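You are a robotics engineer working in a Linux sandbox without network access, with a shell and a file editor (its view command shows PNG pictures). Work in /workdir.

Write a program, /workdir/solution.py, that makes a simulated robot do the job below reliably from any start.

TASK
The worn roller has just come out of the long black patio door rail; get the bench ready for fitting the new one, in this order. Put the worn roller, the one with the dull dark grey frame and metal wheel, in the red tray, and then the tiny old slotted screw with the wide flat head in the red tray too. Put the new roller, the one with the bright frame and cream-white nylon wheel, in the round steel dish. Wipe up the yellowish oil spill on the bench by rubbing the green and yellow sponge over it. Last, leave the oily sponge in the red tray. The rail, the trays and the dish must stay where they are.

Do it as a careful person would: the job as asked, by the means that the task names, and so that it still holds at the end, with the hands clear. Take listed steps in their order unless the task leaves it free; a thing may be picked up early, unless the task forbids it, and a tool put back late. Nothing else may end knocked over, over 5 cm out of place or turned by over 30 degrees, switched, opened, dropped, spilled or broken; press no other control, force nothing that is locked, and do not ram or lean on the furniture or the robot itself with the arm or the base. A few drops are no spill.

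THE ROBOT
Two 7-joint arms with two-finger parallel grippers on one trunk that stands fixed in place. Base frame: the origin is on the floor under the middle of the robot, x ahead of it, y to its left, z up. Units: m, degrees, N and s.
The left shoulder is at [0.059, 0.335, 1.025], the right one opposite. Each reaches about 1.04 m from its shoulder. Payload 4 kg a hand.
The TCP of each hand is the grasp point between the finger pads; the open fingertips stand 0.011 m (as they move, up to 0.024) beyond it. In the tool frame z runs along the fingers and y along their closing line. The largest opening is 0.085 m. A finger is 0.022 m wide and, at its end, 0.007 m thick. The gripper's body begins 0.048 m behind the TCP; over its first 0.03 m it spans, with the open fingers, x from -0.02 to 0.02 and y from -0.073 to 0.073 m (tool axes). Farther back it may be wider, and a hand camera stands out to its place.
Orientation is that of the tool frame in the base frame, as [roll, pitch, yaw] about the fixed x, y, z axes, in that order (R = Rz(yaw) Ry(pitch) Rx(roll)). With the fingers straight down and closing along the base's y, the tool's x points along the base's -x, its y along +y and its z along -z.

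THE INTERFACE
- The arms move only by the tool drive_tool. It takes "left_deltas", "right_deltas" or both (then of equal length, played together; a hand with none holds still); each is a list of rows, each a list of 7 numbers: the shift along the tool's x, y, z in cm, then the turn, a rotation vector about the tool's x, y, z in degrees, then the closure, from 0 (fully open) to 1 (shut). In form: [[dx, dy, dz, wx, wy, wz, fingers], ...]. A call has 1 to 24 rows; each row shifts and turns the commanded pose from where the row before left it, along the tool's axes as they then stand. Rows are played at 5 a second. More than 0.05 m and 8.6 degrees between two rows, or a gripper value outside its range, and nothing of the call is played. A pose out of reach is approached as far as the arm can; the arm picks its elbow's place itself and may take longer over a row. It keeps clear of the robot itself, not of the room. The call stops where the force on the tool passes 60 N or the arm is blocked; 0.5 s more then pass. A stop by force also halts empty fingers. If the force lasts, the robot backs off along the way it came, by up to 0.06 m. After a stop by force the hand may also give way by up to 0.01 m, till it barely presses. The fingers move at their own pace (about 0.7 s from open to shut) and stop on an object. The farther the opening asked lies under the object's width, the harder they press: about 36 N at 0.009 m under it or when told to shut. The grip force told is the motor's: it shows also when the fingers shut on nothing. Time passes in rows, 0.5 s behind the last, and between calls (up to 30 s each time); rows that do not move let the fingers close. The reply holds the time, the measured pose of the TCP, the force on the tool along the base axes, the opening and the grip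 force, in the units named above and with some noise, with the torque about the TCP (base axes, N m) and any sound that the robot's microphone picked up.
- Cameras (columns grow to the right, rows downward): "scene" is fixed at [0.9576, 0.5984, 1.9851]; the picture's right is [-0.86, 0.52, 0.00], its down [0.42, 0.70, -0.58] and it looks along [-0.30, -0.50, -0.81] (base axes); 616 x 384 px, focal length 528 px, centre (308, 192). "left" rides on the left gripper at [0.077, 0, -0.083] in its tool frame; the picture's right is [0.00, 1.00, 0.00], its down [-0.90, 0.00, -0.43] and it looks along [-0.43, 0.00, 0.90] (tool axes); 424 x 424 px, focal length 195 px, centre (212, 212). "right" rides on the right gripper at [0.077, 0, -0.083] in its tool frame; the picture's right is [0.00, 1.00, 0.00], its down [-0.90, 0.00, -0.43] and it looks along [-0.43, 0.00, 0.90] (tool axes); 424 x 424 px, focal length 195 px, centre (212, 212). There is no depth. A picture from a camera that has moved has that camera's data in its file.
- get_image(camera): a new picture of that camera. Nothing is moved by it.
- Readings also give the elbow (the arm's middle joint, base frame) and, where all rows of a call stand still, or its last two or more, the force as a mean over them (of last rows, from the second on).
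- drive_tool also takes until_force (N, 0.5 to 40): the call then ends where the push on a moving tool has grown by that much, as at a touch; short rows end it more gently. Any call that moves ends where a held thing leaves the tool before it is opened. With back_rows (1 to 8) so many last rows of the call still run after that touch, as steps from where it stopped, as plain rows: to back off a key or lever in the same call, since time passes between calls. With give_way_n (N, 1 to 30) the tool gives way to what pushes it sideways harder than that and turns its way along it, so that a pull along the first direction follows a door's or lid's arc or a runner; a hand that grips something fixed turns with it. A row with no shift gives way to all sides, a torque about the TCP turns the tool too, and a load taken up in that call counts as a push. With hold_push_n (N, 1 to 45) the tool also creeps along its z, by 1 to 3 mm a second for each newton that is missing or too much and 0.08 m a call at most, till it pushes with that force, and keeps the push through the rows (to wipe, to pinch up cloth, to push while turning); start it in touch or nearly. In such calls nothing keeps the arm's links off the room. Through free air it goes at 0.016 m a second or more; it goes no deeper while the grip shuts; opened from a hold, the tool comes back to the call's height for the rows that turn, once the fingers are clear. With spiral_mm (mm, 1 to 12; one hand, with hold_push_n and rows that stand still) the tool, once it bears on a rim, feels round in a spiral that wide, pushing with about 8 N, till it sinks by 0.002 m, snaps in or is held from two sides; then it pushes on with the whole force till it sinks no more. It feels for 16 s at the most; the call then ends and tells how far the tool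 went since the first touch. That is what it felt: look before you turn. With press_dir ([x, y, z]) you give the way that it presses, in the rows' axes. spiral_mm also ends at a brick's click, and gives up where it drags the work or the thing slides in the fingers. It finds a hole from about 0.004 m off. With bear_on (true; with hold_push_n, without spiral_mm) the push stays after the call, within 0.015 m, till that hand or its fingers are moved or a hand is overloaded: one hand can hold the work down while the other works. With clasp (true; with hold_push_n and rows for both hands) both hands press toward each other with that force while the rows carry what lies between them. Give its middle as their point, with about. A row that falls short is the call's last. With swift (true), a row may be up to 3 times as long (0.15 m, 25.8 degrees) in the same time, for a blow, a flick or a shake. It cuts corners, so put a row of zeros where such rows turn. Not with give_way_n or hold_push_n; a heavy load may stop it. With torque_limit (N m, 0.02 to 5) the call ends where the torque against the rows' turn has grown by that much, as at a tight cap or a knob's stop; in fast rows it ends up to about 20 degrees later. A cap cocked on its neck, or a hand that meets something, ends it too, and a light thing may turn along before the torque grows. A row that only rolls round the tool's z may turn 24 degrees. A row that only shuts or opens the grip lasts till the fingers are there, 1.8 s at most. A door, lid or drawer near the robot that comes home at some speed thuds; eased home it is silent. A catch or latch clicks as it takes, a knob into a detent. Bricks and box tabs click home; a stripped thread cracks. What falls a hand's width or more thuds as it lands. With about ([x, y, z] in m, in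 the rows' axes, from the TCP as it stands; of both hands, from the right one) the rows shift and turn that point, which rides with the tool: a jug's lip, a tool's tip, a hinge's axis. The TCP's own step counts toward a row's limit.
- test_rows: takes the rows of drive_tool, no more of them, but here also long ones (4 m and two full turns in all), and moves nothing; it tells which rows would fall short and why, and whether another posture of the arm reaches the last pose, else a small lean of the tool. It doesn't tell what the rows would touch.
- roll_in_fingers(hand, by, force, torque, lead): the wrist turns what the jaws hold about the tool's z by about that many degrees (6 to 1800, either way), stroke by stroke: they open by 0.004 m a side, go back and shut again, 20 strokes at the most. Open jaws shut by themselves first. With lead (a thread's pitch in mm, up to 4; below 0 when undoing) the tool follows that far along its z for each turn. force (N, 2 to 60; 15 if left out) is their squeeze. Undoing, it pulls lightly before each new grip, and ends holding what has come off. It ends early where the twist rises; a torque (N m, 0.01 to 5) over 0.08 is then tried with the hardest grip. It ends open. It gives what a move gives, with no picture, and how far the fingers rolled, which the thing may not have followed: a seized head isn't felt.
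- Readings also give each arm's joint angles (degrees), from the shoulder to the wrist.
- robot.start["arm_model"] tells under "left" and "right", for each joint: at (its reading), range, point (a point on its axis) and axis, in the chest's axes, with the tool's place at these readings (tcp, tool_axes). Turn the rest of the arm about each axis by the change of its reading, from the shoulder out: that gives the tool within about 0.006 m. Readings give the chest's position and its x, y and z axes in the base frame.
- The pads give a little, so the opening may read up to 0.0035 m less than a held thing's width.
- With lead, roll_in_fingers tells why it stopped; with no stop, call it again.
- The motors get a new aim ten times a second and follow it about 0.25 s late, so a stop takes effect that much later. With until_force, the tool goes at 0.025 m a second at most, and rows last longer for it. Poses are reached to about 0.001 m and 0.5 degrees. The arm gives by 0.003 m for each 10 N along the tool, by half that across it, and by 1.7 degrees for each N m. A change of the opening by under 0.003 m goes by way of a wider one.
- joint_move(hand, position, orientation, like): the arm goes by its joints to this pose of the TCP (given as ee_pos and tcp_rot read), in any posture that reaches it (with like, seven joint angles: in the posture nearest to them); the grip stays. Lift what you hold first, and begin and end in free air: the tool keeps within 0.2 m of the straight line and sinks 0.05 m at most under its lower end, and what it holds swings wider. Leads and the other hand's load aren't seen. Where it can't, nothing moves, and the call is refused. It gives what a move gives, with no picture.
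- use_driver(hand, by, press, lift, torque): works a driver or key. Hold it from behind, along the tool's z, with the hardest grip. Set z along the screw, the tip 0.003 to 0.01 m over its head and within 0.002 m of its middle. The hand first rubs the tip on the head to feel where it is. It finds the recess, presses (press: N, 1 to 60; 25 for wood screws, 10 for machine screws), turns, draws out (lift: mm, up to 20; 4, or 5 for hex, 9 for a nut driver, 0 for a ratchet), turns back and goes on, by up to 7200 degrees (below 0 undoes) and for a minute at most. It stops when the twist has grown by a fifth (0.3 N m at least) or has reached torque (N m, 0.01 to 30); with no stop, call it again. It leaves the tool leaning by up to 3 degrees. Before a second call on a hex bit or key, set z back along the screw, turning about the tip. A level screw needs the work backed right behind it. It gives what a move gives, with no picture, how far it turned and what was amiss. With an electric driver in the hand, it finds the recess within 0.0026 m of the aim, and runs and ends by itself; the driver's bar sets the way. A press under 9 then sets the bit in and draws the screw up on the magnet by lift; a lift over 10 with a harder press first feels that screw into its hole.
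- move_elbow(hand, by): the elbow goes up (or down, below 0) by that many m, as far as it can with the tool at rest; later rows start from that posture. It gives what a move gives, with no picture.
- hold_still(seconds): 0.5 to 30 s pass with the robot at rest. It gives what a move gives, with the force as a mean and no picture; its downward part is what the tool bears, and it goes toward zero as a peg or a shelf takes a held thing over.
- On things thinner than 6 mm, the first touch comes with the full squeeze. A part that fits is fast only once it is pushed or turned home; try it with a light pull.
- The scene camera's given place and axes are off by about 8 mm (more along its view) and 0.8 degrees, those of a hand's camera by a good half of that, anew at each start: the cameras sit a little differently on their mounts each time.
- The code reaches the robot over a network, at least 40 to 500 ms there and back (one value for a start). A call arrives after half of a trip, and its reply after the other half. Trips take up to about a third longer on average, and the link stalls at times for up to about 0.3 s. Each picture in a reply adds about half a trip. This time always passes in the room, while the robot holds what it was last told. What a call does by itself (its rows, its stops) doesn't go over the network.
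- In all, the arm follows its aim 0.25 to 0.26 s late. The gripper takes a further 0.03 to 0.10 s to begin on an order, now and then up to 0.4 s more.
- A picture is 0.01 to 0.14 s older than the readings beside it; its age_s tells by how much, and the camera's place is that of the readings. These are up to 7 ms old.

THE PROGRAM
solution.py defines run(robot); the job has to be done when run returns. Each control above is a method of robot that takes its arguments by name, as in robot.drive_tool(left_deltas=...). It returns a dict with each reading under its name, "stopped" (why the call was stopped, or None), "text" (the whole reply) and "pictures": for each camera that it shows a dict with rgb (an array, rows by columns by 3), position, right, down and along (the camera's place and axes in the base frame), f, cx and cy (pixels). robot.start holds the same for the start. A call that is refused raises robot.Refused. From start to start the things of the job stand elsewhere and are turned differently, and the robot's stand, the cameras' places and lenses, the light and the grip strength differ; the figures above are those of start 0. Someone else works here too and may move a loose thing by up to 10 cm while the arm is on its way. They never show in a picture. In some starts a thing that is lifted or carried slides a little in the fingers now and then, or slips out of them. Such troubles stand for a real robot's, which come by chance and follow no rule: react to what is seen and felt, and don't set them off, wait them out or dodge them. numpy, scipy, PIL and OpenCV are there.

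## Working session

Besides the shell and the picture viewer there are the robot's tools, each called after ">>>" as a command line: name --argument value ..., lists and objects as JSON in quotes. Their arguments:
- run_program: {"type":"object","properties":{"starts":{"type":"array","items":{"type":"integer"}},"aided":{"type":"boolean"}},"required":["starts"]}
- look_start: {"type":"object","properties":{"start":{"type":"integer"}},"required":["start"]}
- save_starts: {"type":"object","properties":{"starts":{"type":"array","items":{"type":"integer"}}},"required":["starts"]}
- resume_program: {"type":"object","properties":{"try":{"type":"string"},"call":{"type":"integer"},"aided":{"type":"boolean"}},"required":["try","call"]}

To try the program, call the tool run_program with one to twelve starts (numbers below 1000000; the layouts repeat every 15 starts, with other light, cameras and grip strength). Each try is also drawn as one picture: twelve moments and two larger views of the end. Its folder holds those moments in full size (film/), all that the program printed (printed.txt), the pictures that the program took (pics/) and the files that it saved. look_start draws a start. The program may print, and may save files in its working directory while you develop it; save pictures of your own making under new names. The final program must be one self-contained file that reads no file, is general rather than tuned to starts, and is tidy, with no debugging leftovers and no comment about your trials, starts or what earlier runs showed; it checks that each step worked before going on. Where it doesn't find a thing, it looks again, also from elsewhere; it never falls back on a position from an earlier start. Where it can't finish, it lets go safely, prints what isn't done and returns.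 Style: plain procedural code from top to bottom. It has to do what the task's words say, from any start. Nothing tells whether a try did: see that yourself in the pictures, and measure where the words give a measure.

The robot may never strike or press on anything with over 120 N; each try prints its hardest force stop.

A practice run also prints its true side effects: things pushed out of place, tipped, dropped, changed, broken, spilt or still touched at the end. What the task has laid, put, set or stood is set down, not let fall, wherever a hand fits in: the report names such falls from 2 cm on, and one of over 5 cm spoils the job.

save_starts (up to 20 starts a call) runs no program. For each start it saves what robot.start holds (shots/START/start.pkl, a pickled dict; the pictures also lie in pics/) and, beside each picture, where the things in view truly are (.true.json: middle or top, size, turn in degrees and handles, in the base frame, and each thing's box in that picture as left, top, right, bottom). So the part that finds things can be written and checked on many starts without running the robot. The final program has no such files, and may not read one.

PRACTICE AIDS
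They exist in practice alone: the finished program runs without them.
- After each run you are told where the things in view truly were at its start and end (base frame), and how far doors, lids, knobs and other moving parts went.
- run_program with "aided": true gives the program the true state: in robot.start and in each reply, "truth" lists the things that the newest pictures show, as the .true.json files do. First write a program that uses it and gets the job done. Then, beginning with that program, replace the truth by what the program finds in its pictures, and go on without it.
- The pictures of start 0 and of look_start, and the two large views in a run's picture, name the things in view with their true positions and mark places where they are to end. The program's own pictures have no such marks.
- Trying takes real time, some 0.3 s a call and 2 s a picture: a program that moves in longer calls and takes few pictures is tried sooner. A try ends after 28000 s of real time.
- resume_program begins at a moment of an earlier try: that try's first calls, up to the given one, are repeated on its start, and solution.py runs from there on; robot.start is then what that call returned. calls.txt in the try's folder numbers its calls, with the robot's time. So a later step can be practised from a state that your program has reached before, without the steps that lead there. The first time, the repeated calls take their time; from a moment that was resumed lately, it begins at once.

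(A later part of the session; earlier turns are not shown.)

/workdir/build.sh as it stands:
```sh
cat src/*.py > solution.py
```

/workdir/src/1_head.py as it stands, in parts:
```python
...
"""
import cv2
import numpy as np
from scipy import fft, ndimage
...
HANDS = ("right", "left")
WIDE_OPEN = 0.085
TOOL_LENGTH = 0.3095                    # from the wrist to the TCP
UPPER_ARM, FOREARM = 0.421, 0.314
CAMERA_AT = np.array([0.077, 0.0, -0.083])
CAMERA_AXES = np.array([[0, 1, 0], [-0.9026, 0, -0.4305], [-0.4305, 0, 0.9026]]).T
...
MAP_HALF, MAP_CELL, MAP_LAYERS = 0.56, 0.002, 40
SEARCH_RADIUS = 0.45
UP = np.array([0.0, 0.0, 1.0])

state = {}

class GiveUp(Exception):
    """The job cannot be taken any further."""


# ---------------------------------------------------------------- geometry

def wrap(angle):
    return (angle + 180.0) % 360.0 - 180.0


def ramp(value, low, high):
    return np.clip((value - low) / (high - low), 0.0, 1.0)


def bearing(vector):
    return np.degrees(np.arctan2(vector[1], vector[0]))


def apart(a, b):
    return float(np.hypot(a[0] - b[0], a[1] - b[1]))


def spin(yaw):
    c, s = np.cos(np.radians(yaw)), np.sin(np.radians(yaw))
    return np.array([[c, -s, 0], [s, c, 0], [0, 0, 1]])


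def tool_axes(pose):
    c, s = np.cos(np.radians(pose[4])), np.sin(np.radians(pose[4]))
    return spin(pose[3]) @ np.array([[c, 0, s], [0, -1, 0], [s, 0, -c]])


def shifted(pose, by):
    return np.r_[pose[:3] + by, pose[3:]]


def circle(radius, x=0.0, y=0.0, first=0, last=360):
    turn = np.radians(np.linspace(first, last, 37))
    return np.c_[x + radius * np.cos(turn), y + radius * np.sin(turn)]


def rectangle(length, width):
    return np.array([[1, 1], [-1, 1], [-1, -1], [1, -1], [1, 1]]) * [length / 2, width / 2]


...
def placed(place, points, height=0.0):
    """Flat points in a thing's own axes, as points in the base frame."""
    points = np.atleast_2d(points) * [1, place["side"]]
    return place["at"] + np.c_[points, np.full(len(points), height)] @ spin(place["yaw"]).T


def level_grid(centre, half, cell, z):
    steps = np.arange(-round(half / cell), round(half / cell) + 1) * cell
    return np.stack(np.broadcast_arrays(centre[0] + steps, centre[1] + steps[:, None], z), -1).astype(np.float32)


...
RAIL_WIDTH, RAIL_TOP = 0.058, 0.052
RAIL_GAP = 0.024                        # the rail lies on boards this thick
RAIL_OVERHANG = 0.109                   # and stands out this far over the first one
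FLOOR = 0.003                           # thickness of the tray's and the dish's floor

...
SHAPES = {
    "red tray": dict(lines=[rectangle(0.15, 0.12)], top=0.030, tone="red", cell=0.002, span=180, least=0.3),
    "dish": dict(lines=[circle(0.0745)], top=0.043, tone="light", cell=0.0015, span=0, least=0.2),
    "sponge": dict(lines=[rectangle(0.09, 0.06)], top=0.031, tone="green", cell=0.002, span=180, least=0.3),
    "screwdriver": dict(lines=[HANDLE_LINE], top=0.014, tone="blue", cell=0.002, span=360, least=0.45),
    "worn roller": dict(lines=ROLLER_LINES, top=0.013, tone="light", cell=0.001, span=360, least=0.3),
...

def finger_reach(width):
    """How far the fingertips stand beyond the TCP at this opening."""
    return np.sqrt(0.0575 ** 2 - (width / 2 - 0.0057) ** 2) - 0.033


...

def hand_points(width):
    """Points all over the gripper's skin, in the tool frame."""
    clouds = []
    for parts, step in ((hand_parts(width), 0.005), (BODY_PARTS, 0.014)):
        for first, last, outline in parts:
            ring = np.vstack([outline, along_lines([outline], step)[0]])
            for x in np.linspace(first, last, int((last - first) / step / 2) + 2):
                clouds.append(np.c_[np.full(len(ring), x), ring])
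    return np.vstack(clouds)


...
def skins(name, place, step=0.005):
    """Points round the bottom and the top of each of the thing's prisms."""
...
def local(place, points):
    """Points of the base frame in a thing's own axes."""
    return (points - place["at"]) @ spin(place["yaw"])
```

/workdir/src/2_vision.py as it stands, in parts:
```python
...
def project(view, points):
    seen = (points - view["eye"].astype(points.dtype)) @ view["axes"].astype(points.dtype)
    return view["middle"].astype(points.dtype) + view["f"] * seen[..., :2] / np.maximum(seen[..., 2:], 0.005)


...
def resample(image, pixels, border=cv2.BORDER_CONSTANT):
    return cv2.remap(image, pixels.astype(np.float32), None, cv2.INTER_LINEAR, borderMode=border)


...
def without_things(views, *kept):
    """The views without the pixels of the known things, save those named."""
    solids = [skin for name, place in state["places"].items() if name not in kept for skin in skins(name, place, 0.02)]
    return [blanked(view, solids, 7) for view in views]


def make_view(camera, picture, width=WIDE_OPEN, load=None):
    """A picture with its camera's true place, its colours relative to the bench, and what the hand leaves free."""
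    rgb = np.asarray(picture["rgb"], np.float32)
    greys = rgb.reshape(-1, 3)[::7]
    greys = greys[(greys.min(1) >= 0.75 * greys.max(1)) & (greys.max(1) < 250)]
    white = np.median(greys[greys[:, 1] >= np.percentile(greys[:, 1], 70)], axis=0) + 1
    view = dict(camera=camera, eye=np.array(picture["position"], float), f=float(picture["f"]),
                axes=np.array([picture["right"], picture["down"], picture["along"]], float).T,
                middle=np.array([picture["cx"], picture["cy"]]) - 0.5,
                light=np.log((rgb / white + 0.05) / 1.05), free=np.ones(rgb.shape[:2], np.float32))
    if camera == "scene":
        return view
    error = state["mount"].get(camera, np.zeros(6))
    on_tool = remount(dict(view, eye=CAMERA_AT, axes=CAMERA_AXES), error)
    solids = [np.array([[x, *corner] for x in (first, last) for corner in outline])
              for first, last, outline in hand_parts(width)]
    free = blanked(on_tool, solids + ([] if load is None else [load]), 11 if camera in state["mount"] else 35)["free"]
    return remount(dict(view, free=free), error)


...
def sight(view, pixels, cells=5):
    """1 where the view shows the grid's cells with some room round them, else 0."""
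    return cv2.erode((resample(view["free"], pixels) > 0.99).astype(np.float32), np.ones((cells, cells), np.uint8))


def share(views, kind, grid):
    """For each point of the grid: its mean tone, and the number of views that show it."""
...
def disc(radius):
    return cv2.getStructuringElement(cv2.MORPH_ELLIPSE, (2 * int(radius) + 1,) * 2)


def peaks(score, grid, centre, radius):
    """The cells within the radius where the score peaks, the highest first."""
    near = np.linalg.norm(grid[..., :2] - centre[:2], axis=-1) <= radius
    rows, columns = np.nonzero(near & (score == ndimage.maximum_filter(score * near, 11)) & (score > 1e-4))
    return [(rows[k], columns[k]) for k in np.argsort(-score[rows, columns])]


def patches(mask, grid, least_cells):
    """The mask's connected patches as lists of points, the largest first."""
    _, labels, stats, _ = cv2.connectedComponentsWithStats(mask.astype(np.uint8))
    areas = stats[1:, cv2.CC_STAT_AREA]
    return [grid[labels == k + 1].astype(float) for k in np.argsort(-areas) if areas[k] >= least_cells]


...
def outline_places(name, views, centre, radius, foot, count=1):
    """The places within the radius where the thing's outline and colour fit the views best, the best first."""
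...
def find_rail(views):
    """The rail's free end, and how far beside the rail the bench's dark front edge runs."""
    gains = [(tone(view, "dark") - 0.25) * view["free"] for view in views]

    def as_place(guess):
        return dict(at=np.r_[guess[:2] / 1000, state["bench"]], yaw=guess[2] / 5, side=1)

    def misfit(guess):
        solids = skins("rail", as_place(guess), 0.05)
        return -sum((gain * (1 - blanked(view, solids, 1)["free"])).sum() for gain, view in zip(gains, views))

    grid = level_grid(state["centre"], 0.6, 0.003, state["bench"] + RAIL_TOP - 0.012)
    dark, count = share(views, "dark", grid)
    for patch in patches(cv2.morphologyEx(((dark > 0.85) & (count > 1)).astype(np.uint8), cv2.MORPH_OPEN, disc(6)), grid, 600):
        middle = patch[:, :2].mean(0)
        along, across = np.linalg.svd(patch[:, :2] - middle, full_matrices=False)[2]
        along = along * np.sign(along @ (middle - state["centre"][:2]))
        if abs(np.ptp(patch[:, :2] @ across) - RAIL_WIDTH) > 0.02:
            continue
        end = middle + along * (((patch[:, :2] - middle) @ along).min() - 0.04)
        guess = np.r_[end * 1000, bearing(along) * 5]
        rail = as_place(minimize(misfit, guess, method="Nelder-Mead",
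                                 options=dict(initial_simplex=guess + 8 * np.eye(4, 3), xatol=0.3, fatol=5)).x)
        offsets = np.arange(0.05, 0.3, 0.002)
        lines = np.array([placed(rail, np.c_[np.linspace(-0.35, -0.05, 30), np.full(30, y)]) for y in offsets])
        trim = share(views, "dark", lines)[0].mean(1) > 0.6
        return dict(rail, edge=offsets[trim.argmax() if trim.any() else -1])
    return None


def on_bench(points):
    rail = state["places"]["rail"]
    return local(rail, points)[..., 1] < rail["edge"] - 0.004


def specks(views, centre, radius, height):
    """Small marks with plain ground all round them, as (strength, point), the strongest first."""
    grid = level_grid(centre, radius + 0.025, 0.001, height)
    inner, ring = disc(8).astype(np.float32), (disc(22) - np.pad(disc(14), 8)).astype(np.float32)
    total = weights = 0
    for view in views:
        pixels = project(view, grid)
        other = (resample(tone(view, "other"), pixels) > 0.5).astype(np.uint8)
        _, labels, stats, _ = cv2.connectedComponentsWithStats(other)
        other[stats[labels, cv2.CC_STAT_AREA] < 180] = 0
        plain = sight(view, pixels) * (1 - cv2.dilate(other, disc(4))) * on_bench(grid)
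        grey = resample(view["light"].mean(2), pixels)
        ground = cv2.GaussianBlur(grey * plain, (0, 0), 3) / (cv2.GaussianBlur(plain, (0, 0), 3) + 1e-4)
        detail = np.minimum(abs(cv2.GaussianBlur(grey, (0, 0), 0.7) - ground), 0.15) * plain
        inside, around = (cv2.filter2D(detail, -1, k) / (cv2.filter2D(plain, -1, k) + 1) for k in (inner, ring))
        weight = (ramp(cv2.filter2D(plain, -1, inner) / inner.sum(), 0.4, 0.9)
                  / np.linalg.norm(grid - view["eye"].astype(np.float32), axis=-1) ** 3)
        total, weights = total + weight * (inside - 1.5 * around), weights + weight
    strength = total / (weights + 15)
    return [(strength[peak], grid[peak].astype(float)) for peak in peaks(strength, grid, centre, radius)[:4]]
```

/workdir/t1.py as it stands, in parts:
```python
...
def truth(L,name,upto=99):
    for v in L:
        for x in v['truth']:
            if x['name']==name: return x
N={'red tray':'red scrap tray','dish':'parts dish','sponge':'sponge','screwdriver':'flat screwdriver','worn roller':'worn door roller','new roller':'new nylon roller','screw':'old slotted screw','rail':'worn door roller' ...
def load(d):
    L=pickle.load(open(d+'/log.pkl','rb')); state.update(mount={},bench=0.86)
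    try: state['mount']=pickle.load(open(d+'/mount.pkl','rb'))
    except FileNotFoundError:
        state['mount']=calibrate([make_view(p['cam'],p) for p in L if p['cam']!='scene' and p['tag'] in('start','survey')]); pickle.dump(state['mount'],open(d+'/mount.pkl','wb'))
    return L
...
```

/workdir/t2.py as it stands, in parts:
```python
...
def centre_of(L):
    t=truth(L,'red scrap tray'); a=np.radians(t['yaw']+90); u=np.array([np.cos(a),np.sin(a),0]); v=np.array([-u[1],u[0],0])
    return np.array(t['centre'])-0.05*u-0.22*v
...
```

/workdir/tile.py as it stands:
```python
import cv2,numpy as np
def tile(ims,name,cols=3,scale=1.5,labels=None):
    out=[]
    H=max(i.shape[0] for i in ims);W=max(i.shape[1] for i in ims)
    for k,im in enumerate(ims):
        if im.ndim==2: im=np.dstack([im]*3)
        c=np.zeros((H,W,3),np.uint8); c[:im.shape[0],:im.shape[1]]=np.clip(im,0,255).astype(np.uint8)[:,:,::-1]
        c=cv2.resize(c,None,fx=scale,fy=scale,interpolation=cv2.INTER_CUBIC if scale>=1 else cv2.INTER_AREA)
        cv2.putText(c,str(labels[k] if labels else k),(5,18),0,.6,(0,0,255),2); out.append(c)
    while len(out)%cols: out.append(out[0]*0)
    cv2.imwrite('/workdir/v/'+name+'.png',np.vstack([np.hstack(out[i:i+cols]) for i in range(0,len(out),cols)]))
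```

```bash
cd /workdir && python - <<'E'
s=open('src/2_vision.py').read()
s=s.replace('''xatol=0.3, fatol=5)).x)
''','''xatol=0.3, fatol=5)).x)
        rail["at"] = placed(rail, [-0.002, 0])[0]                  # the sawn end is bright
''').replace("peaks(strength, grid, centre, radius)[:4]","peaks(strength, grid, centre, radius)[:12]")
open('src/2_vision.py','w').write(s)
E
sh build.sh; cat > t3.py <<'E'
from t2 import *
from tile import tile
ims=[];lab=[]
for d in sorted(glob.glob('runs/008*'))+['runs/003_start13']:
    L=load(d); print(d); state['places']=Q=pickle.load(open(d+'/places.pkl','rb')); Q['rail']['at']=placed(Q['rail'],[-0.002,0])[0]
    V=without_things([make_view(p['cam'],p) for p in L if p['tag']=='survey']); c=centre_of(L)
    t=truth(L,N['screw']); tc=np.array(t['centre']) if t else c
    for s,p in specks(V,c,0.45,0.871)[:7]:
        P=outline_places('screw',V,p,0.007,0.86)
        sc=P[0]['score'] if P else 0
        print(f"  {s*1000:.0f}@{np.round((p-tc)[:2]*1000).astype(int)} {sc:.2f}",end='')
        g=level_grid(p,0.03,0.0004,0.8755); T=W=0
        for v in V:
            px=project(v,g); w=sight(v,px)/np.linalg.norm(g-v['eye'],axis=-1)**3; T=T+w[...,None]*np.exp(resample(v['light'],px)); W=W+w
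        ims.append(T/(W[...,None]+1e-9)*190); lab.append(f"{s*1000:.0f} {sc:.2f}")
    print()
tile(ims,'o1',7,1,lab)
E
python t3.py
```

```text
runs/008_start1
  56@[1 1] 0.52  47@[ 312 -507] 0.14  31@[401 101] 0.16  31@[481 200] 0.28  27@[319 119] 0.32  26@[ 328 -526] 0.19  23@[375  75] 0.20
runs/008_start10
  64@[0 0] 0.21  49@[ -28 -232] 0.20  40@[ 509 -101] 0.19  35@[417 197] 0.22  33@[591 145] 0.22  29@[ 547 -101] 0.22  29@[514 132] 0.13
runs/008_start14
  65@[0 0] 0.45  54@[  42 -366] 0.23  48@[ 579 -236] 0.16  39@[660   9] 0.22  31@[487  63] 0.20  27@[574  -5] 0.11  27@[504 -11] 0.13
runs/008_start2
  56@[1 0] 0.47  52@[ 407 -386] 0.18  43@[-134 -516] 0.19  29@[312 -83] 0.34  28@[ 485 -143] 0.19  22@[ 402 -154] 0.13  22@[ 324 -158] 0.17
runs/008_start4
  64@[   7 -202] 0.22  59@[1 2] 0.22  50@[542 -73] 0.18  30@[466 152] 0.12  30@[453 228] 0.33  29@[625 170] 0.16  26@[523 155] 0.14
runs/008_start6
  57@[   5 -426] 0.29  41@[ 541 -297] 0.24  36@[ 1 -2] 0.19  31@[623 -53] 0.21  30@[ 579 -297] 0.28  28@[   1 -459] 0.21  27@[457 -69] 0.15
runs/008_start7
  58@[-1  1] 0.40  54@[ 501 -289] 0.25  39@[ -36 -418] 0.19  36@[582 -38] 0.18  27@[410  14] 0.34  20@[431  11] 0.30  20@[138 -88] 0.10
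runs/008_start9
  77@[3 0] 0.36  54@[ 565 -303] 0.19  44@[  25 -435] 0.20  32@[644 -61] 0.20  31@[562 -70] 0.17  29@[539 -74] 0.17  28@[472   0] 0.32
runs/003_start13
  52@[ 362 -200] 0.19  39@[272  96] 0.17  33@[323  88] 0.15  31@[374  69] 0.17  30@[296  94] 0.16  30@[351  30] 0.15  30@[307  26] 0.16
```

View /workdir/v/o1.png

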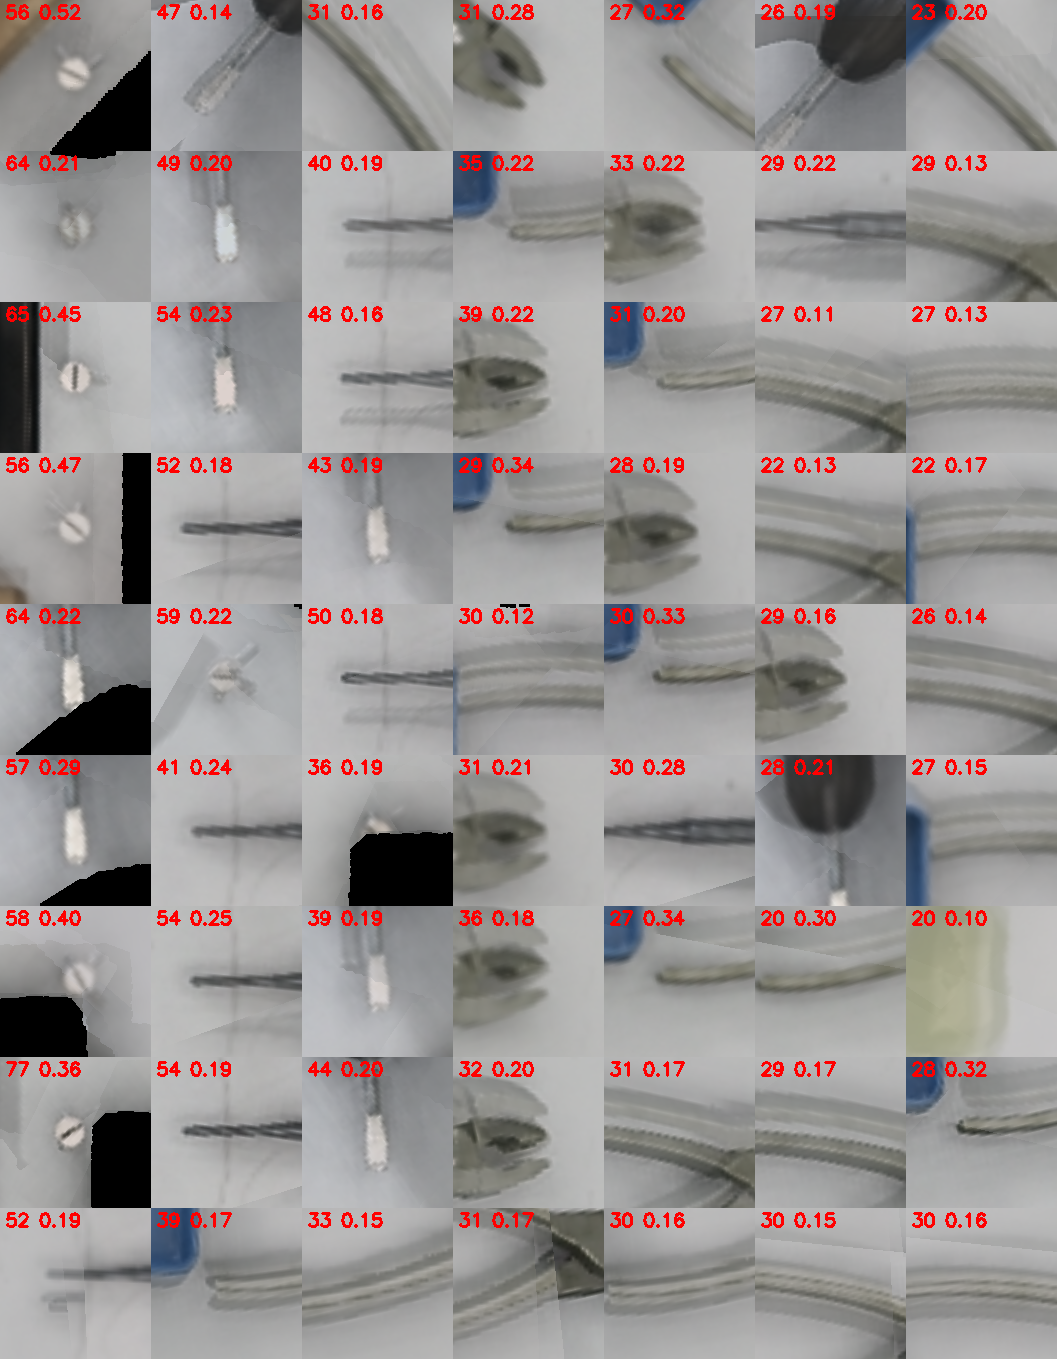

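```bash
cd /workdir && python - <<'E'
s=open('src/2_vision.py').read()
s=s.replace('''    inner, ring = disc(8).astype(np.float32), (disc(22) - np.pad(disc(14), 8)).astype(np.float32)
''','''    inner, ring = disc(8) / disc(8).sum(), disc(19) - np.pad(disc(17), 2)
''')
s=s.replace('''        inside, around = (cv2.filter2D(detail, -1, k) / (cv2.filter2D(plain, -1, k) + 1) for k in (inner, ring))
        weight = (ramp(cv2.filter2D(plain, -1, inner) / inner.sum(), 0.4, 0.9)
                  / np.linalg.norm(grid - view["eye"].astype(np.float32), axis=-1) ** 3)
        total, weights = total + weight * (inside - 1.5 * around), weights + weight
''','''        cover = cv2.filter2D(plain, -1, inner)
        inside = cv2.filter2D(detail, -1, inner) / (cover + 0.01)
        around = cv2.dilate(cv2.GaussianBlur(detail, (0, 0), 2.5), ring)
        weight = ramp(cover, 0.4, 0.9) / np.linalg.norm(grid - view["eye"].astype(np.float32), axis=-1) ** 3
        total, weights = total + weight * (inside - 0.7 * around), weights + weight
''')
open('src/2_vision.py','w').write(s)
E
sh build.sh; sed -i 's/0.871/0.870/g' t2.py t3.py; python t3.py;  python t2.py | grep close | cut -c1-110
```

```text
runs/008_start1
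  57@[1 1] 0.52  29@[ 311 -506] 0.14  17@[477 203] 0.26  14@[438 148] 0.22  13@[450 189] 0.27  12@[401 100] 0.16  12@[592 -32] 0.15
runs/008_start10
  64@[0 0] 0.21  28@[ -28 -232] 0.20  24@[591 147] 0.22  16@[519 133] 0.14  16@[526 167] 0.14  14@[ 547 -101] 0.22  13@[141 130] 0.11
runs/008_start14
  66@[0 0] 0.45  47@[ 581 -234] 0.16  34@[  42 -367] 0.24  27@[660  12] 0.22  15@[ 283 -456] 0.19  15@[ 285 -450] 0.26  12@[583  -2] 0.12
runs/008_start2
  58@[1 0] 0.47  48@[ 407 -385] 0.18  19@[-134 -523] 0.19  13@[ 326 -158] 0.16  13@[ 169 -232] 0.16  12@[ 484 -142] 0.20  11@[ 410 -152] 0.13
runs/008_start4
  60@[1 1] 0.22  52@[544 -72] 0.18  42@[   7 -202] 0.22  20@[466 152] 0.12  15@[168 160] 0.09  13@[626 168] 0.16  13@[ 240 -303] 0.25
runs/008_start6
  39@[   6 -427] 0.29  31@[ 1 -2] 0.19  30@[   1 -461] 0.18  20@[147 -78] 0.06  19@[623 -46] 0.21  14@[546 -63] 0.14  14@[166 -64] 0.09
runs/008_start7
  55@[0 1] 0.41  53@[ 503 -288] 0.19  25@[582 -38] 0.18  17@[138 -84] 0.10  11@[129 -57] 0.12  11@[-54 109] 0.21  11@[508 -17] 0.16
runs/008_start9
  71@[3 0] 0.36  53@[ 565 -303] 0.19  18@[  25 -439] 0.22  18@[642 -57] 0.19  17@[502 -78] 0.13  17@[567 -69] 0.14  16@[ 265 -524] 0.21
runs/003_start13
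  33@[ 362 -200] 0.19  23@[447  46] 0.20  14@[-13  34] 0.08  13@[386  63] 0.23  12@[381  41] 0.18  10@[371  70] 0.15  9@[  68 -430] 0.25
      close 55@[-3 -3] 13@[ -13 -106] [(array([-0.2,  0.1]), 0.53)]
      close 78@[-1 -1] 19@[ -13 -102] [(array([0.3, 0. ]), 0.58)]
      close 58@[ 0 -1] 8@[-18 -33] [(array([-0.4, -0.5]), 0.41)]
      close 51@[ 0 -1] 13@[-23 -30] [(array([-0.3, -0.1]), 0.43)]
      close 55@[-3  1] 9@[51 63] [(array([-0.9,  0.9]), 0.36)]
      close 63@[-4  0] 9@[43 66] [(array([-1.2, -0.2]), 0.33)]
      close 55@[1 0] 10@[-14  38] [(array([-0.4,  0.3]), 0.35)]
      close 41@[1 4] 16@[-8 49] [(array([0.2, 0.1]), 0.31)]
      close 32@[1 2] 8@[ 21 -32] [(array([-0.7,  0.3]), 0.36)]
      close 37@[-1  0] 17@[ 22 -27] [(array([ 0.1, -0.4]), 0.32)]
      close 34@[ 2 -1] 6@[33  1] [(array([ 2.9, -6.8]), 0.22)]
      close 43@[ 1 -2] 16@[43 24] [(array([ 4.8, -4.3]), 0.16)]
      close 54@[-2  0] 10@[ 30 104] [(array([-0. ,  0.2]), 0.45)]
      close 47@[ 2 -1] 15@[14 73] [(array([1. , 0.7]), 0.31)]
      close 81@[3 3] 8@[46 -6] [(array([0. , 0.3]), 0.3)]
      close 11@[64 14] 5@[ 23 -10] [(array([67.9, 16.6]), 0.11)]
```

```bash
cd /workdir && cat > src/3_map.py <<'E'
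# ---------------------------------------------------------------- the map of what is in the way

def map_grid():
    return level_grid(state["centre"], MAP_HALF, MAP_CELL, state["bench"])


def map_cells(points):
    cells = np.round((points[..., :2] - state["centre"][:2] + MAP_HALF) / MAP_CELL)
    return np.clip(cells, 0, round(2 * MAP_HALF / MAP_CELL)).astype(np.int32)


def map_mask(points, margin=0.0):
    """The map's cells under the convex hull of the points."""
    mask = np.zeros((round(2 * MAP_HALF / MAP_CELL) + 1,) * 2, np.uint8)
    cv2.fillConvexPoly(mask, cv2.convexHull(map_cells(points)), 1)
    return cv2.dilate(mask, disc(margin / MAP_CELL)) > 0


def map_clutter(views):
    """The height of all that stands on the bench, or lies in the red tray, and is not one of the known things."""
    grid, places = map_grid(), state["places"]
    clear_views = without_things(views)
    height = np.zeros(grid.shape[:2], np.float32)
    for z in np.arange(0.003, 0.054, 0.005):
        other, count = share(clear_views, "other", grid + np.float32(z * UP))
        height[(other > 0.75) & (count > 1)] = z + 0.003
    for name in set(places) - {"rail"}:
        height[map_mask(skins(name, places[name])[0], 0.008)] = 0
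    height[map_mask(placed(places["rail"], rectangle(0.11, 0.09) + [0.04, 0]))] = 0
    height[map_mask(state["spill"], 0.006) | ~on_bench(grid, 0.012)] = 0
    in_tray = (abs(local(places["red tray"], grid)[..., :2]) < TRAY_SIZE / 2 - 0.009).all(-1)
    height[in_tray & (share(views, "red", grid + np.float32(0.005 * UP))[0] < 0.55)] = SCRAP_HEIGHT
    return height


def build_map(*left_out):
    """Works out, layer by layer, how far each cell is from the nearest obstacle."""
    grid, places = map_grid(), state["places"]
    height = state["clutter"].copy()
    for name in set(places) - {"rail", *left_out}:
        x, y, _ = np.moveaxis(local(places[name], grid), -1, 0)
        if name == "red tray":
            inset = np.minimum(TRAY_SIZE[0] / 2 - abs(x), TRAY_SIZE[1] / 2 - abs(y))
            height = np.maximum(height, np.interp(inset, [-0.001, 0.003, 0.007], [0.03, 0.03, FLOOR], left=0))
        elif name == "dish":
            height = np.maximum(height, np.interp(np.hypot(x, y), [0.048, 0.069, 0.077], [FLOOR, 0.043, 0.043], right=0))
        else:
            for skin in skins(name, places[name]):
                height = np.maximum(height, map_mask(skin) * (skin[:, 2].max() - state["bench"]))
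    under_rail = np.any([map_mask(skin) for skin in skins("rail", places["rail"])], axis=0)
    layers = [np.zeros(height.shape, np.float32)]
    for z in np.arange(MAP_LAYERS) * MAP_CELL:
        solid = (height > z + 1e-4) | (under_rail & (RAIL_GAP - 0.003 < z < RAIL_TOP - 1e-4))
        layers.append(np.minimum(cv2.distanceTransform((~solid).astype(np.uint8), cv2.DIST_L2, 5), 100) * MAP_CELL)
    state["map"] = np.array(layers + [layers[0] + 0.2])


def room(points):
    """The least level distance from a cloud of points (or from each of several) to an obstacle."""
    if state["map"] is None:
        return np.where(points[..., 2].min(-1) > state["bench"] + 0.1, 0.2, 0.0)
    cells = map_cells(points)
    layers = np.clip((points[..., 2] - state["bench"]) // MAP_CELL + 1, 0, MAP_LAYERS + 1).astype(int)
    return state["map"][layers, cells[..., 1], cells[..., 0]].min(-1, initial=0.2)


def posed(cloud, pose):
    return pose[:3] + cloud @ tool_axes(pose).T


def low_part(points):
    return points[points[:, 2] < state["bench"] + MAP_LAYERS * MAP_CELL]


E
cat > src/4_motion.py <<'E'
# ---------------------------------------------------------------- moving the hands

def shoulder(hand):
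    reading = state["reading"]
    return np.array(reading["chest position"]) + np.array([0.059, 0.335 * side_of(hand), 0]) @ np.array(reading["chest axes"])


def side_of(hand):
    return 1 if hand == "left" else -1


def outward(hand, point):
    return bearing(point[:2] - shoulder(hand)[:2])


def nearest_hand(point):
    return min(HANDS, key=lambda hand: apart(shoulder(hand), point))


def pose_of(hand):
    axes = axes_of(hand)
    return np.r_[state["reading"][hand + "_ee_pos"], wrap(bearing(axes[:, 1]) + 90), bearing([-axes[2, 2], axes[2, 0]])]


def axes_of(hand):
    return Rotation.from_euler("xyz", state["reading"][hand + "_tcp_rot"], degrees=True).as_matrix()


def width_of(hand):
    return float(np.clip(state["reading"][hand + "_width"], 0, WIDE_OPEN))


def load_of(hand):
    held = state["held"]
    return held["cloud"] if held and held["hand"] == hand else np.zeros((0, 3))


def wrist_offset(hand, pose):
    return pose[:3] - TOOL_LENGTH * tool_axes(pose)[:, 2] - shoulder(hand)


def reachable(hand, pose):
    """Whether the arm, with its elbow up, can take this pose."""
    wrist = wrist_offset(hand, pose)
    span = np.linalg.norm(wrist)
    if not 0.3 < span < LONGEST_SPAN or abs(wrap(pose[3] - bearing(wrist))) > 145:
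        return False
    ahead = wrist / span
    above = (UP - ahead * ahead[2]) / np.sqrt(1 - ahead[2] ** 2)
    droop = np.arccos((span ** 2 + FOREARM ** 2 - UPPER_ARM ** 2) / (2 * span * FOREARM))
    bend = np.degrees(np.arccos((ahead * np.cos(droop) - above * np.sin(droop)) @ tool_axes(pose)[:, 2]))
    return bend < 110


def within_reach(hand, pose):
    """The pose, drawn toward the shoulder as far as the arm's length demands."""
    wrist = wrist_offset(hand, pose)
    allowed = np.sqrt(max(LONGEST_SPAN ** 2 - wrist[2] ** 2, 0.01))
    return shifted(pose, wrist * [1, 1, 0] * min(0.0, allowed / np.hypot(*wrist[:2]) - 1))


def steps_between(hand, start, goal, step):
    """Poses from the start to the goal; the wrist turns the way that keeps it from its stops."""
    first, last = (outward(hand, pose) for pose in (start, goal))
    change = goal - start
    change[3] = wrap(last - first) + wrap(goal[3] - last) - wrap(start[3] - first)
    count = int(max(np.linalg.norm(change[:3]) / step, np.hypot(*change[3:]) / 7.5)) + 1
    return [within_reach(hand, start + change * k / count) for k in range(1, count + 1)]


def drive(hand, poses, **options):
    """Takes the hand through the poses, one a row. Returns whether a touch or a block ended that early."""
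    position, axes, rows = pose_of(hand)[:3], axes_of(hand), []
    for pose in poses:
        turn = Rotation.from_matrix(axes.T @ tool_axes(pose)).as_rotvec(degrees=True)
        shift = (pose[:3] - position) @ axes
        parts = int(max(np.linalg.norm(shift) / 0.049, np.linalg.norm(turn) / 8.5)) + 1
        rows += [np.r_[shift * 100, turn] / parts] * parts
        position, axes = pose[:3], tool_axes(pose)
    return any(play(hand, rows[k:k + 24], **options) for k in range(0, len(rows), 24))


def play(hand, rows, **options):
    closure = 1 - state["opening"][hand] / WIDE_OPEN
    deltas = [[*map(float, row), float(closure)] for row in rows]
    state["reading"] = state["robot"].drive_tool(**{hand + "_deltas": deltas}, **options)
    held = state["held"]
    if held and held["hand"] == hand and width_of(hand) < held["least width"]:
        raise Slipped
    return state["reading"]["stopped"] is not None


def set_opening(hand, width, rows=1):
    """Opens or closes the fingers; the more rows, the more gently."""
    width = float(np.clip(width, 0, WIDE_OPEN))
    if width == state["opening"][hand]:
        return
    widths = [*np.linspace(width_of(hand), width, rows + 1)[1:], width, width]
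    state["opening"][hand] = width
    state["reading"] = state["robot"].drive_tool(
        **{hand + "_deltas": [[0.0] * 6 + [float(1 - w / WIDE_OPEN)] for w in widths]})


def go(hand, goal, step=0.015, **options):
    return drive(hand, steps_between(hand, pose_of(hand), goal, step), **options)


def settle(hand, goal):
    """Takes out what the last move has left of the way to the goal."""
    for _ in range(2):
        if np.linalg.norm(pose_of(hand)[:3] - within_reach(hand, goal)[:3]) > 0.0012:
            go(hand, goal, 0.005, until_force=6)


def hand_cloud(hand):
    return np.vstack([hand_points(round(width_of(hand), 2)), load_of(hand)])


def travel(hand, goal):
    """Takes the hand to the goal, no higher over the things between than is safe."""
    if state["working"] not in (None, hand):
        park(state["working"])
    state["working"] = hand
    goal, cloud = within_reach(hand, goal), hand_cloud(hand)
    for _ in range(3):
        start = pose_of(hand)
        for cruise in min(start[2], goal[2]) + np.arange(0, 0.25, 0.01):
            first, last = (within_reach(hand, shifted(pose, UP * max(0, cruise - pose[2]))) for pose in (start, goal))
            if all(room(posed(cloud, pose) - 0.015 * UP) > 0.015 for pose in [first] + steps_between(hand, first, last, 0.015)):
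                break
        poses = steps_between(hand, start, first, 0.02) + [first] if first[2] > start[2] else []
        poses += steps_between(hand, first, last, 0.03 if len(load_of(hand)) else 0.04) + [last]
        poses += steps_between(hand, last, goal, 0.02) + [goal] if last[2] > goal[2] else []
        drive(hand, poses)
        miss = pose_of(hand) - goal
        if np.linalg.norm(miss[:3]) < 0.008 and max(abs(wrap(miss[3:]))) < 3:
            return True
    return False


def park(hand):
    point = shoulder(hand) + [0.30, 0.12 * side_of(hand), 0.14]
    travel(hand, np.r_[point, outward(hand, point), 0])
    state["working"] = None


def look(hand):
    picture = state["robot"].get_image(camera=hand)["pictures"][hand]
    return make_view(hand, picture, width_of(hand), load_of(hand))


def look_from(hand, eye, turn, least_pitch=15):
    """A picture downward from this point, or from as near to it as the hand's camera gets."""
    for back in np.arange(0, 0.8, 0.02):
        point = eye + (shoulder(hand) - eye) * [back, back, 0]
        for pitch in range(least_pitch, 50, 5):
            pose = np.r_[point, outward(hand, point) + turn, pitch]
            pose = shifted(pose, -tool_axes(pose) @ CAMERA_AT)
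            if reachable(hand, pose):
                travel(hand, pose)
                return look(hand)
    return look(hand)


E
cat > src/5_plan.py <<'E'
# ---------------------------------------------------------------- planning grips and where to set things down

def pad_pose(point, heading, pitch, width, depth):
    """The pose that has the pads' middle at the point and their lowest corner this far under it."""
    slope = np.tan(np.radians(max(pitch, 0.01)))
    front = min(depth / slope, 0.022 * np.hypot(1, slope) - depth * slope)
    corner = point - spin(heading) @ [(front - depth * slope) / 2, 0, depth]
    pose = np.r_[corner, heading, pitch]
    return shifted(pose, -tool_axes(pose) @ [-0.011, 0, finger_reach(width)])


def strain(hand, pose):
    """A cost for leaning, twisting and stretching."""
    stretch = ramp(np.linalg.norm(wrist_offset(hand, pose)), LONGEST_SPAN - 0.035, LONGEST_SPAN)
    return 0.5 * pose[4] + abs(wrap(pose[3] - outward(hand, pose))) ** 2 / 900 + 14 * stretch


def tightness(gap):
    return 60 * (1 - ramp(gap, 0.002, 0.012)) ** 2


def possible_grips(name):
    """All clear ways to grip the thing, the cheapest first."""
    place, grip = state["places"][name], GRIPS[name]
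    headings = np.arange(0, 360, 15) + state["places"]["rail"]["yaw"] if name == "screw" else place["yaw"] + np.array([0, 180])
    point = placed(place, grip["at"], grip["height"])[0]
    grips = []
    for hand, heading, pitch in product(HANDS, headings, range(0, 63, 10 if name == "screw" else 4)):
        pose = pad_pose(point, heading, pitch, grip["width"], grip["depth"])
        if not reachable(hand, pose):
            continue
        shut_gap = room(posed(hand_points(grip["width"]), pose))
        effort = strain(hand, pose) + (abs(wrap(heading - pose_of(hand)[3])) / 20 if state["working"] == hand else 8)
        options = []
        for slack, way in product((0.028, 0.018, 0.01), (-tool_axes(pose)[:, 2], UP)):
            opening = min(grip["width"] + slack, WIDE_OPEN)
            track = np.vstack([np.outer([0, 0.01, 0.02, 0.035, HOVER], way), way * HOVER + 0.025 * UP])
            gap = min(shut_gap, room(low_part(posed(hand_points(opening), pose)) + track[:, None]).min())
            if gap > 0.003:
                options.append(dict(hand=hand, pose=pose, opening=opening, way=way,
                                    cost=effort + tightness(gap) + 800 * (0.028 - slack)))
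        grips += sorted(options, key=lambda option: option["cost"])[:1]
    return sorted(grips, key=lambda option: option["cost"])


def holding(name, hand, pose):
    """What is known of the thing once this hand has gripped it in this pose."""
    place, axes = state["places"][name], tool_axes(pose)
    return dict(name=name, hand=hand, pitch=pose[4], turn=place["yaw"] - pose[3], side=place["side"],
                foot=(place["at"] - pose[:3]) @ axes, cloud=(np.vstack(skins(name, place)) - pose[:3]) @ axes)


def landing_spots(name, target):
    """Points where the thing's middle may come to lie, a cost for each, and the headings to try."""
    if target == "bench":
        spots = level_grid(state["centre"], 0.3, 0.025, state["bench"]).reshape(-1, 3).astype(float)
        spots = spots[on_bench(spots, 0.12) & (np.linalg.norm(spots - state["spill"].mean(0), axis=1) > 0.1)]
        far = np.min([np.linalg.norm(spots[:, :2] - shoulder(hand)[:2], axis=1) for hand in HANDS], axis=0)
        cost = 400 * np.maximum(far - 0.66, 0) + 60 * np.linalg.norm(spots - state["centre"], axis=1)
        return spots, cost, np.arange(0, 360, 15)
    place = state["places"][target]
    if target == "dish":
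        offsets = level_grid([0, 0], 0.015, 0.005, 0).reshape(-1, 3)[:, :2]
        return placed(place, offsets, FLOOR), 600 * np.linalg.norm(offsets, axis=1), np.arange(0, 360, 15)
    scrap = local(place, map_grid()[state["clutter"] == np.float32(SCRAP_HEIGHT)])[:, :2]
    corner = np.where(scrap.sum(0) < 0, -1, 1)
    offsets = level_grid([0, 0], 0.056, 0.004, 0).reshape(-1, 3)[:, :2]
    offsets = offsets[abs(offsets[:, 1]) < 0.042]
    cost = np.linalg.norm((offsets - corner * TRAY_SPOTS[name]) * [1500, 700], axis=1)
    return placed(place, offsets, FLOOR), cost, place["yaw"] + np.arange(0, 360, 30 if name == "screw" else 90)


def plan_landing(held, target):
    """The cheapest clear pose in which the held thing rests level in the target, and its cost."""
    hand, width = held["hand"], GRIPS[held["name"]]["width"]
    spots, spot_costs, headings = landing_spots(held["name"], target)
    fingers = hand_points(width + RELEASE_SLACK)
    best = None, np.inf
    for heading in headings:
        axes = tool_axes([0, 0, 0, heading, held["pitch"]])
        load = held["cloud"] @ axes.T
        origins = spots - np.r_[(load.min(0) + load.max(0))[:2] / 2, load[:, 2].min()]
        cloud = low_part(np.vstack([fingers @ axes.T, load + 0.003 * UP]) + origins[0]) - origins[0]
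        for k in np.argsort(spot_costs):
            pose = np.r_[origins[k], heading, held["pitch"]]
            if spot_costs[k] + 0.5 * pose[4] > best[1]:
                break
            if reachable(hand, pose):
                gap = room(cloud + origins[k]) - (0.01 if target == "bench" else 0)
                cost = spot_costs[k] + strain(hand, shifted(pose, 0.04 * UP)) + tightness(gap)
                if gap > 0.003 and cost < best[1] and reachable(hand, shifted(pose, 0.03 * UP)):
                    best = pose, cost
    return best


def plan_grip(name, target):
    """The best grip with which the thing gets to the target, else one that brings it to a handier spot."""
    build_map(name)
    grips = possible_grips(name)
    for goal in (target, "bench"):
        best, best_cost, tried = None, np.inf, set()
        for grip in grips:
            kind = grip["hand"], grip["pose"][4], 0 if name == "screw" else grip["pose"][3]
            if kind in tried or grip["cost"] + 0.5 * grip["pose"][4] > best_cost:
                continue
            tried.add(kind)
            held = holding(name, grip["hand"], grip["pose"])
            cost = grip["cost"] + (plan_sweep(held) if target == "rail" else plan_landing(held, goal))[1]
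            if cost < best_cost:
                best, best_cost = dict(grip, goal=goal), cost
        if best:
            return best
    return None


E
python - <<'E'
s=open('/workdir/src/1_head.py').read()
s=s.replace("import cv2\n","from functools import lru_cache\nfrom itertools import product\n\nimport cv2\n")
s=s.replace("def hand_points(","@lru_cache(maxsize=None)\ndef hand_points(")
s=s.replace("CAMERA_AT =","LONGEST_SPAN = 0.725                    # from the shoulder to the wrist\nCAMERA_AT =")
s=s.replace("SEARCH_RADIUS = 0.45\n","""SEARCH_RADIUS = 0.45
HOVER = 0.05                            # the last look at a thing is from this far before the grip
RELEASE_SLACK = 0.008                   # how much wider than a thing the fingers open to let it go
""")
s=s.replace('''    """The job cannot be taken any further."""
''','''    """The job cannot be taken any further."""


class Slipped(Exception):
    """The held thing has left the fingers."""
''')
s=s.replace("FLOOR = 0.003 ","TRAY_SIZE = np.array([0.15, 0.12])\nSCRAP_HEIGHT = 0.0125                   # allowed for what lies in the red tray already\nFLOOR = 0.003 ")
s=s.replace("rectangle(0.15, 0.12)","rectangle(*TRAY_SIZE)")
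s=s.replace('''

def finger_reach''','''
# The pads close along the thing's y on the point "at", "height" over its foot, and reach "depth" under that point.
ROLLER_GRIP = dict(at=[-0.0195, -0.0063], height=0.008, depth=0.006, width=0.0415, squeeze=0.0)
GRIPS = {
    "worn roller": ROLLER_GRIP,
    "new roller": ROLLER_GRIP,
    "screw": dict(at=[0, 0], height=0.011, depth=0.009, width=0.012, squeeze=0.0),
    "sponge": dict(at=[0, 0], height=0.022, depth=0.011, width=0.06, squeeze=0.04),
    "screwdriver": dict(at=[-0.055, 0], height=0.014, depth=0.011, width=0.028, squeeze=0.0),
}
# Where things go in the red tray, counted toward the corner that holds scrap already.
TRAY_SPOTS = {"worn roller": [0.034, -0.018], "screw": [0.024, 0.036], "sponge": [-0.026, 0.0]}


def finger_reach''')
open('/workdir/src/1_head.py','w').write(s)
s=open('/workdir/src/2_vision.py').read()
s=s.replace('''def on_bench(points):''','''def on_bench(points, margin=0.004):''').replace('rail["edge"] - 0.004','rail["edge"] - margin')
s=s.replace("load=None):","load=np.zeros((0, 3))):").replace("solids + ([] if load is None else [load])","solids + [load]")
s+='''def oil_patches(views, centre, radius, least_area):
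    """Yellowish patches that lie flat on the bench, the largest first."""
    grid = level_grid(centre, radius, 0.002, state["bench"])
    oil, count = share(views, "oil", grid)
    return patches(cv2.morphologyEx((oil > 0.55).astype(np.uint8), cv2.MORPH_OPEN, disc(np.sqrt(least_area) / 0.006)),
                   grid, least_area / 0.002 ** 2)


def brightness(views, place):
    """How light a roller's frame and wheel are; the new one is far lighter than the worn one."""
    points = placed(place, np.vstack([circle(0.006, -0.004, 0.004), circle(0.012, -0.0208, -0.0096, 170, 300)]), 0.012)
    levels = []
    for view in views:
        pixels = project(view, points[None])
        if sight(view, pixels, 1).mean() > 0.9:
            levels.append(resample(view["light"][..., 1], pixels).mean())
    return np.median(levels) if levels else None


def ground_heights(centre, radius):
    """The heights at which a thing may lie within this circle."""
    along, across, _ = local(state["places"]["rail"], centre)
    by_rail = along > -radius and abs(across) < radius + 0.06
    return state["bench"] + np.array([0, RAIL_GAP, RAIL_TOP] if by_rail else [0])


def container_at(point):
    places = state["places"]
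    if (abs(local(places["red tray"], point)[:2]) < TRAY_SIZE / 2).all():
        return "red tray"
    return "dish" if apart(places["dish"]["at"], point) < 0.07 else "bench"


def spot(name, views, centre, radius):
    """The thing's place within this circle, or None if the views do not show it there."""
    views = without_things(views, name, *([] if name == "screw" else ["rail"]), *(["red tray", "dish"] if name != "screw" else [container_at(centre)]))
    if name == "screw":
        return spot_screw(views, centre, radius)
    feet = ground_heights(centre, radius) if name in GRIPS else [state["bench"]]
    found = [place for foot in feet for place in outline_places(name, views, centre, radius, foot, 2)]
    for place in sorted(found, key=lambda place: -place["score"]):
        along, across, height = local(state["places"]["rail"], place["at"])
        borne = height < 0.01 or (along > 0 and abs(across) < (0.035 if height > 0.04 else 0.1))
        if place["score"] < SHAPES[name]["least"] or not borne or not on_bench(place["at"]):
            continue
        if "roller" in name:
            level = brightness(views, place)
            doubt = 0.0 if len(views) > 2 else 0.3
            if level is not None and (level + 0.38) * (1 if name == "new roller" else -1) < -doubt:
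                continue
        if name in GRIPS and container_at(place["at"]) != "bench":
            place = (outline_places(name, views, place["at"], 0.008, state["bench"] + FLOOR) or [place])[0]
        return place
    return None


def spot_screw(views, centre, radius):
    """A speck with a slotted round head, or else one that was not there at the first look round."""
    for strength, point in specks(views, centre, radius, state["bench"] + 0.01):
        foot = state["bench"] + FLOOR * (container_at(point) != "bench")
        if strength < 0.025:
            break
        if any(apart(point, mark) < 0.015 for mark in state["marks"]):
            continue
        for place in outline_places("screw", views, point, 0.008, foot):
            if place["score"] > SHAPES["screw"]["least"]:
                return place
        for _, point in specks(views, point, 0.01, foot + 0.004)[:1]:
            return dict(at=np.r_[point[:2], foot], yaw=0.0, side=1, score=0.0)
    return None


'''
open('/workdir/src/2_vision.py','w').write(s)
E
sh build.sh
cat > t4.py <<'E'
from t1 import *
import json
for k in sorted(int(x.split('/')[1]) for x in glob.glob('shots/*')):
    S=pickle.load(open(f'shots/{k}/start.pkl','rb')); state.update(mount={},bench=0.86,places={})
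    v=make_view('scene',S['pictures']['scene']); 
    T={x['name']:x for f in glob.glob(f'shots/{k}/pics/*scene*.true.json') for x in (lambda j:j if isinstance(j,list) else j.get('things',j))(json.load(open(f)))}
    P=outline_places('red tray',[v],np.array([0.6,0.1,0]),0.8,0.86,2); t=T['red scrap tray']
    O=oil_patches([v],P[0]['at'],0.45,0.001)
    print(k,(P[0]['at']-t['centre'])[:2]*1000,round(wrap(P[0]['yaw']-t['yaw'])),[round(float(p['score']),2) for p in P],[(len(o)*4//100,((o.mean(0)-P[0]['at'])@spin(t['yaw']+90))[:2]*1000) for o in O])
E
python t4.py
```

```text
0 [-8.9  2.2] -179 [0.18, 0.09] [(31, array([ -63.6, -228.6]))]
1 [ 32.2 -39.8] -178 [0.15, 0.13] [(27, array([ -57.3, -192.9]))]
2 [14. 11.] -180 [0.21, 0.12] [(29, array([ -70.8, -217.3]))]
3 [  9.6 -37.3] -178 [0.21, 0.19] [(29, array([ -71.2, -191.4]))]
4 [  8.1 -45.4] -179 [0.25, 0.25] [(28, array([ -64.6, -188.1]))]
5 [11. -1.] 180 [0.36, 0.14] [(31, array([ -65.6, -221.5]))]
6 [-20. -21.] -180 [0.25, 0.24] [(26, array([ -59.3, -193.4]))]
7 [ 5.8 11. ] -180 [0.3, 0.12] [(29, array([ -58.4, -216.5]))]
8 [-1. 10.] 180 [0.37, 0.15] [(30, array([ -59.5, -237.1]))]
9 [ 17. -33.] -180 [0.16, 0.1] [(28, array([ -64.1, -203.8]))]
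10 [ 25.8 -28.2] -178 [0.18, 0.1] [(29, array([ -70.4, -211.2]))]
11 [-8.  11.1] -180 [0.21, 0.2] [(30, array([ -61.1, -217.2]))]
12 [ 2.4 -1.6] -178 [0.25, 0.12] [(29, array([ -62. , -217.2]))]
13 [ 22. -16.] -180 [0.27, 0.11] [(29, array([ -72.7, -209.7]))]
14 [  3. -15.] -180 [0.26, 0.1] [(29, array([ -64.4, -209.5]))]
15 [-1.   6.1] -180 [0.27, 0.16] [(31, array([ -63.2, -223.4]))]
16 [16.4  4.6] -179 [0.16, 0.15] [(32, array([ -78. , -194.5]))]
17 [11.  5.] 180 [0.3, 0.12] [(32, array([ -71.6, -221.5]))]
18 [-10.    9.3] 180 [0.39, 0.16] [(29, array([ -66. , -223.7]))]
19 [ 10. -16.] -180 [0.15, 0.06] [(29, array([ -66.3, -213.3]))]
21 [10. 30.] 180 [0.19, 0.17] [(31, array([ -70.5, -224.7]))]
22 [17. -1.] -180 [0.28, 0.12] [(30, array([ -61.2, -213.3]))]
23 [-19.   7.] 180 [0.21, 0.2] [(32, array([ -62.2, -220.2]))]
24 [ -6.3 -66.4] -178 [0.17, 0.16] [(27, array([ -58.2, -180.8]))]
25 [ 3.1 -4. ] 180 [0.32, 0.12] [(29, array([ -59.7, -214.9]))]
26 [13.  8.] -180 [0.34, 0.14] [(30, array([ -62.9, -217.1]))]
28 [ 4. -4.] 180 [0.18, 0.18] [(67, array([-439.7,  304.8])), (31, array([ -63. , -217.3]))]
29 [ 0. 12.] -180 [0.24, 0.22] [(29, array([ -60.8, -221.1]))]
32 [5.  3.5] -180 [0.19, 0.12] [(31, array([ -70.5, -219.5]))]
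36 [11.7 -0.3] -179 [0.21, 0.11] [(29, array([ -69.9, -213.4]))]
38 [-1.1  7. ] -180 [0.32, 0.13] [(30, array([ -64.5, -221.7]))]
40 [-3.  14.1] -180 [0.26, 0.25] [(31, array([ -63.1, -218.5]))]
41 [3.9 8.1] -180 [0.3, 0.14] [(31, array([ -63.4, -220.7]))]
43 [10. 11.] -180 [0.33, 0.14] [(27, array([ -61.9, -218.7]))]
47 [ 20. -46.] -180 [0.27, 0.26] [(24, array([ -61.9, -188. ]))]
51 [-14.  21.] -180 [0.26, 0.23] [(30, array([ -63.4, -219.4]))]
58 [-11.8   9.2] -178 [0.19, 0.19] [(31, array([ -58. , -220.6]))]
73 [  4. -10.] -180 [0.19, 0.11] [(29, array([ -66.4, -213.2]))]
88 [ 13.3 -35.6] -177 [0.13, 0.06] [(28, array([ -65.2, -208.8]))]
103 [-2. 20.] -180 [0.29, 0.13] [(28, array([ -62.4, -214.4]))]
```

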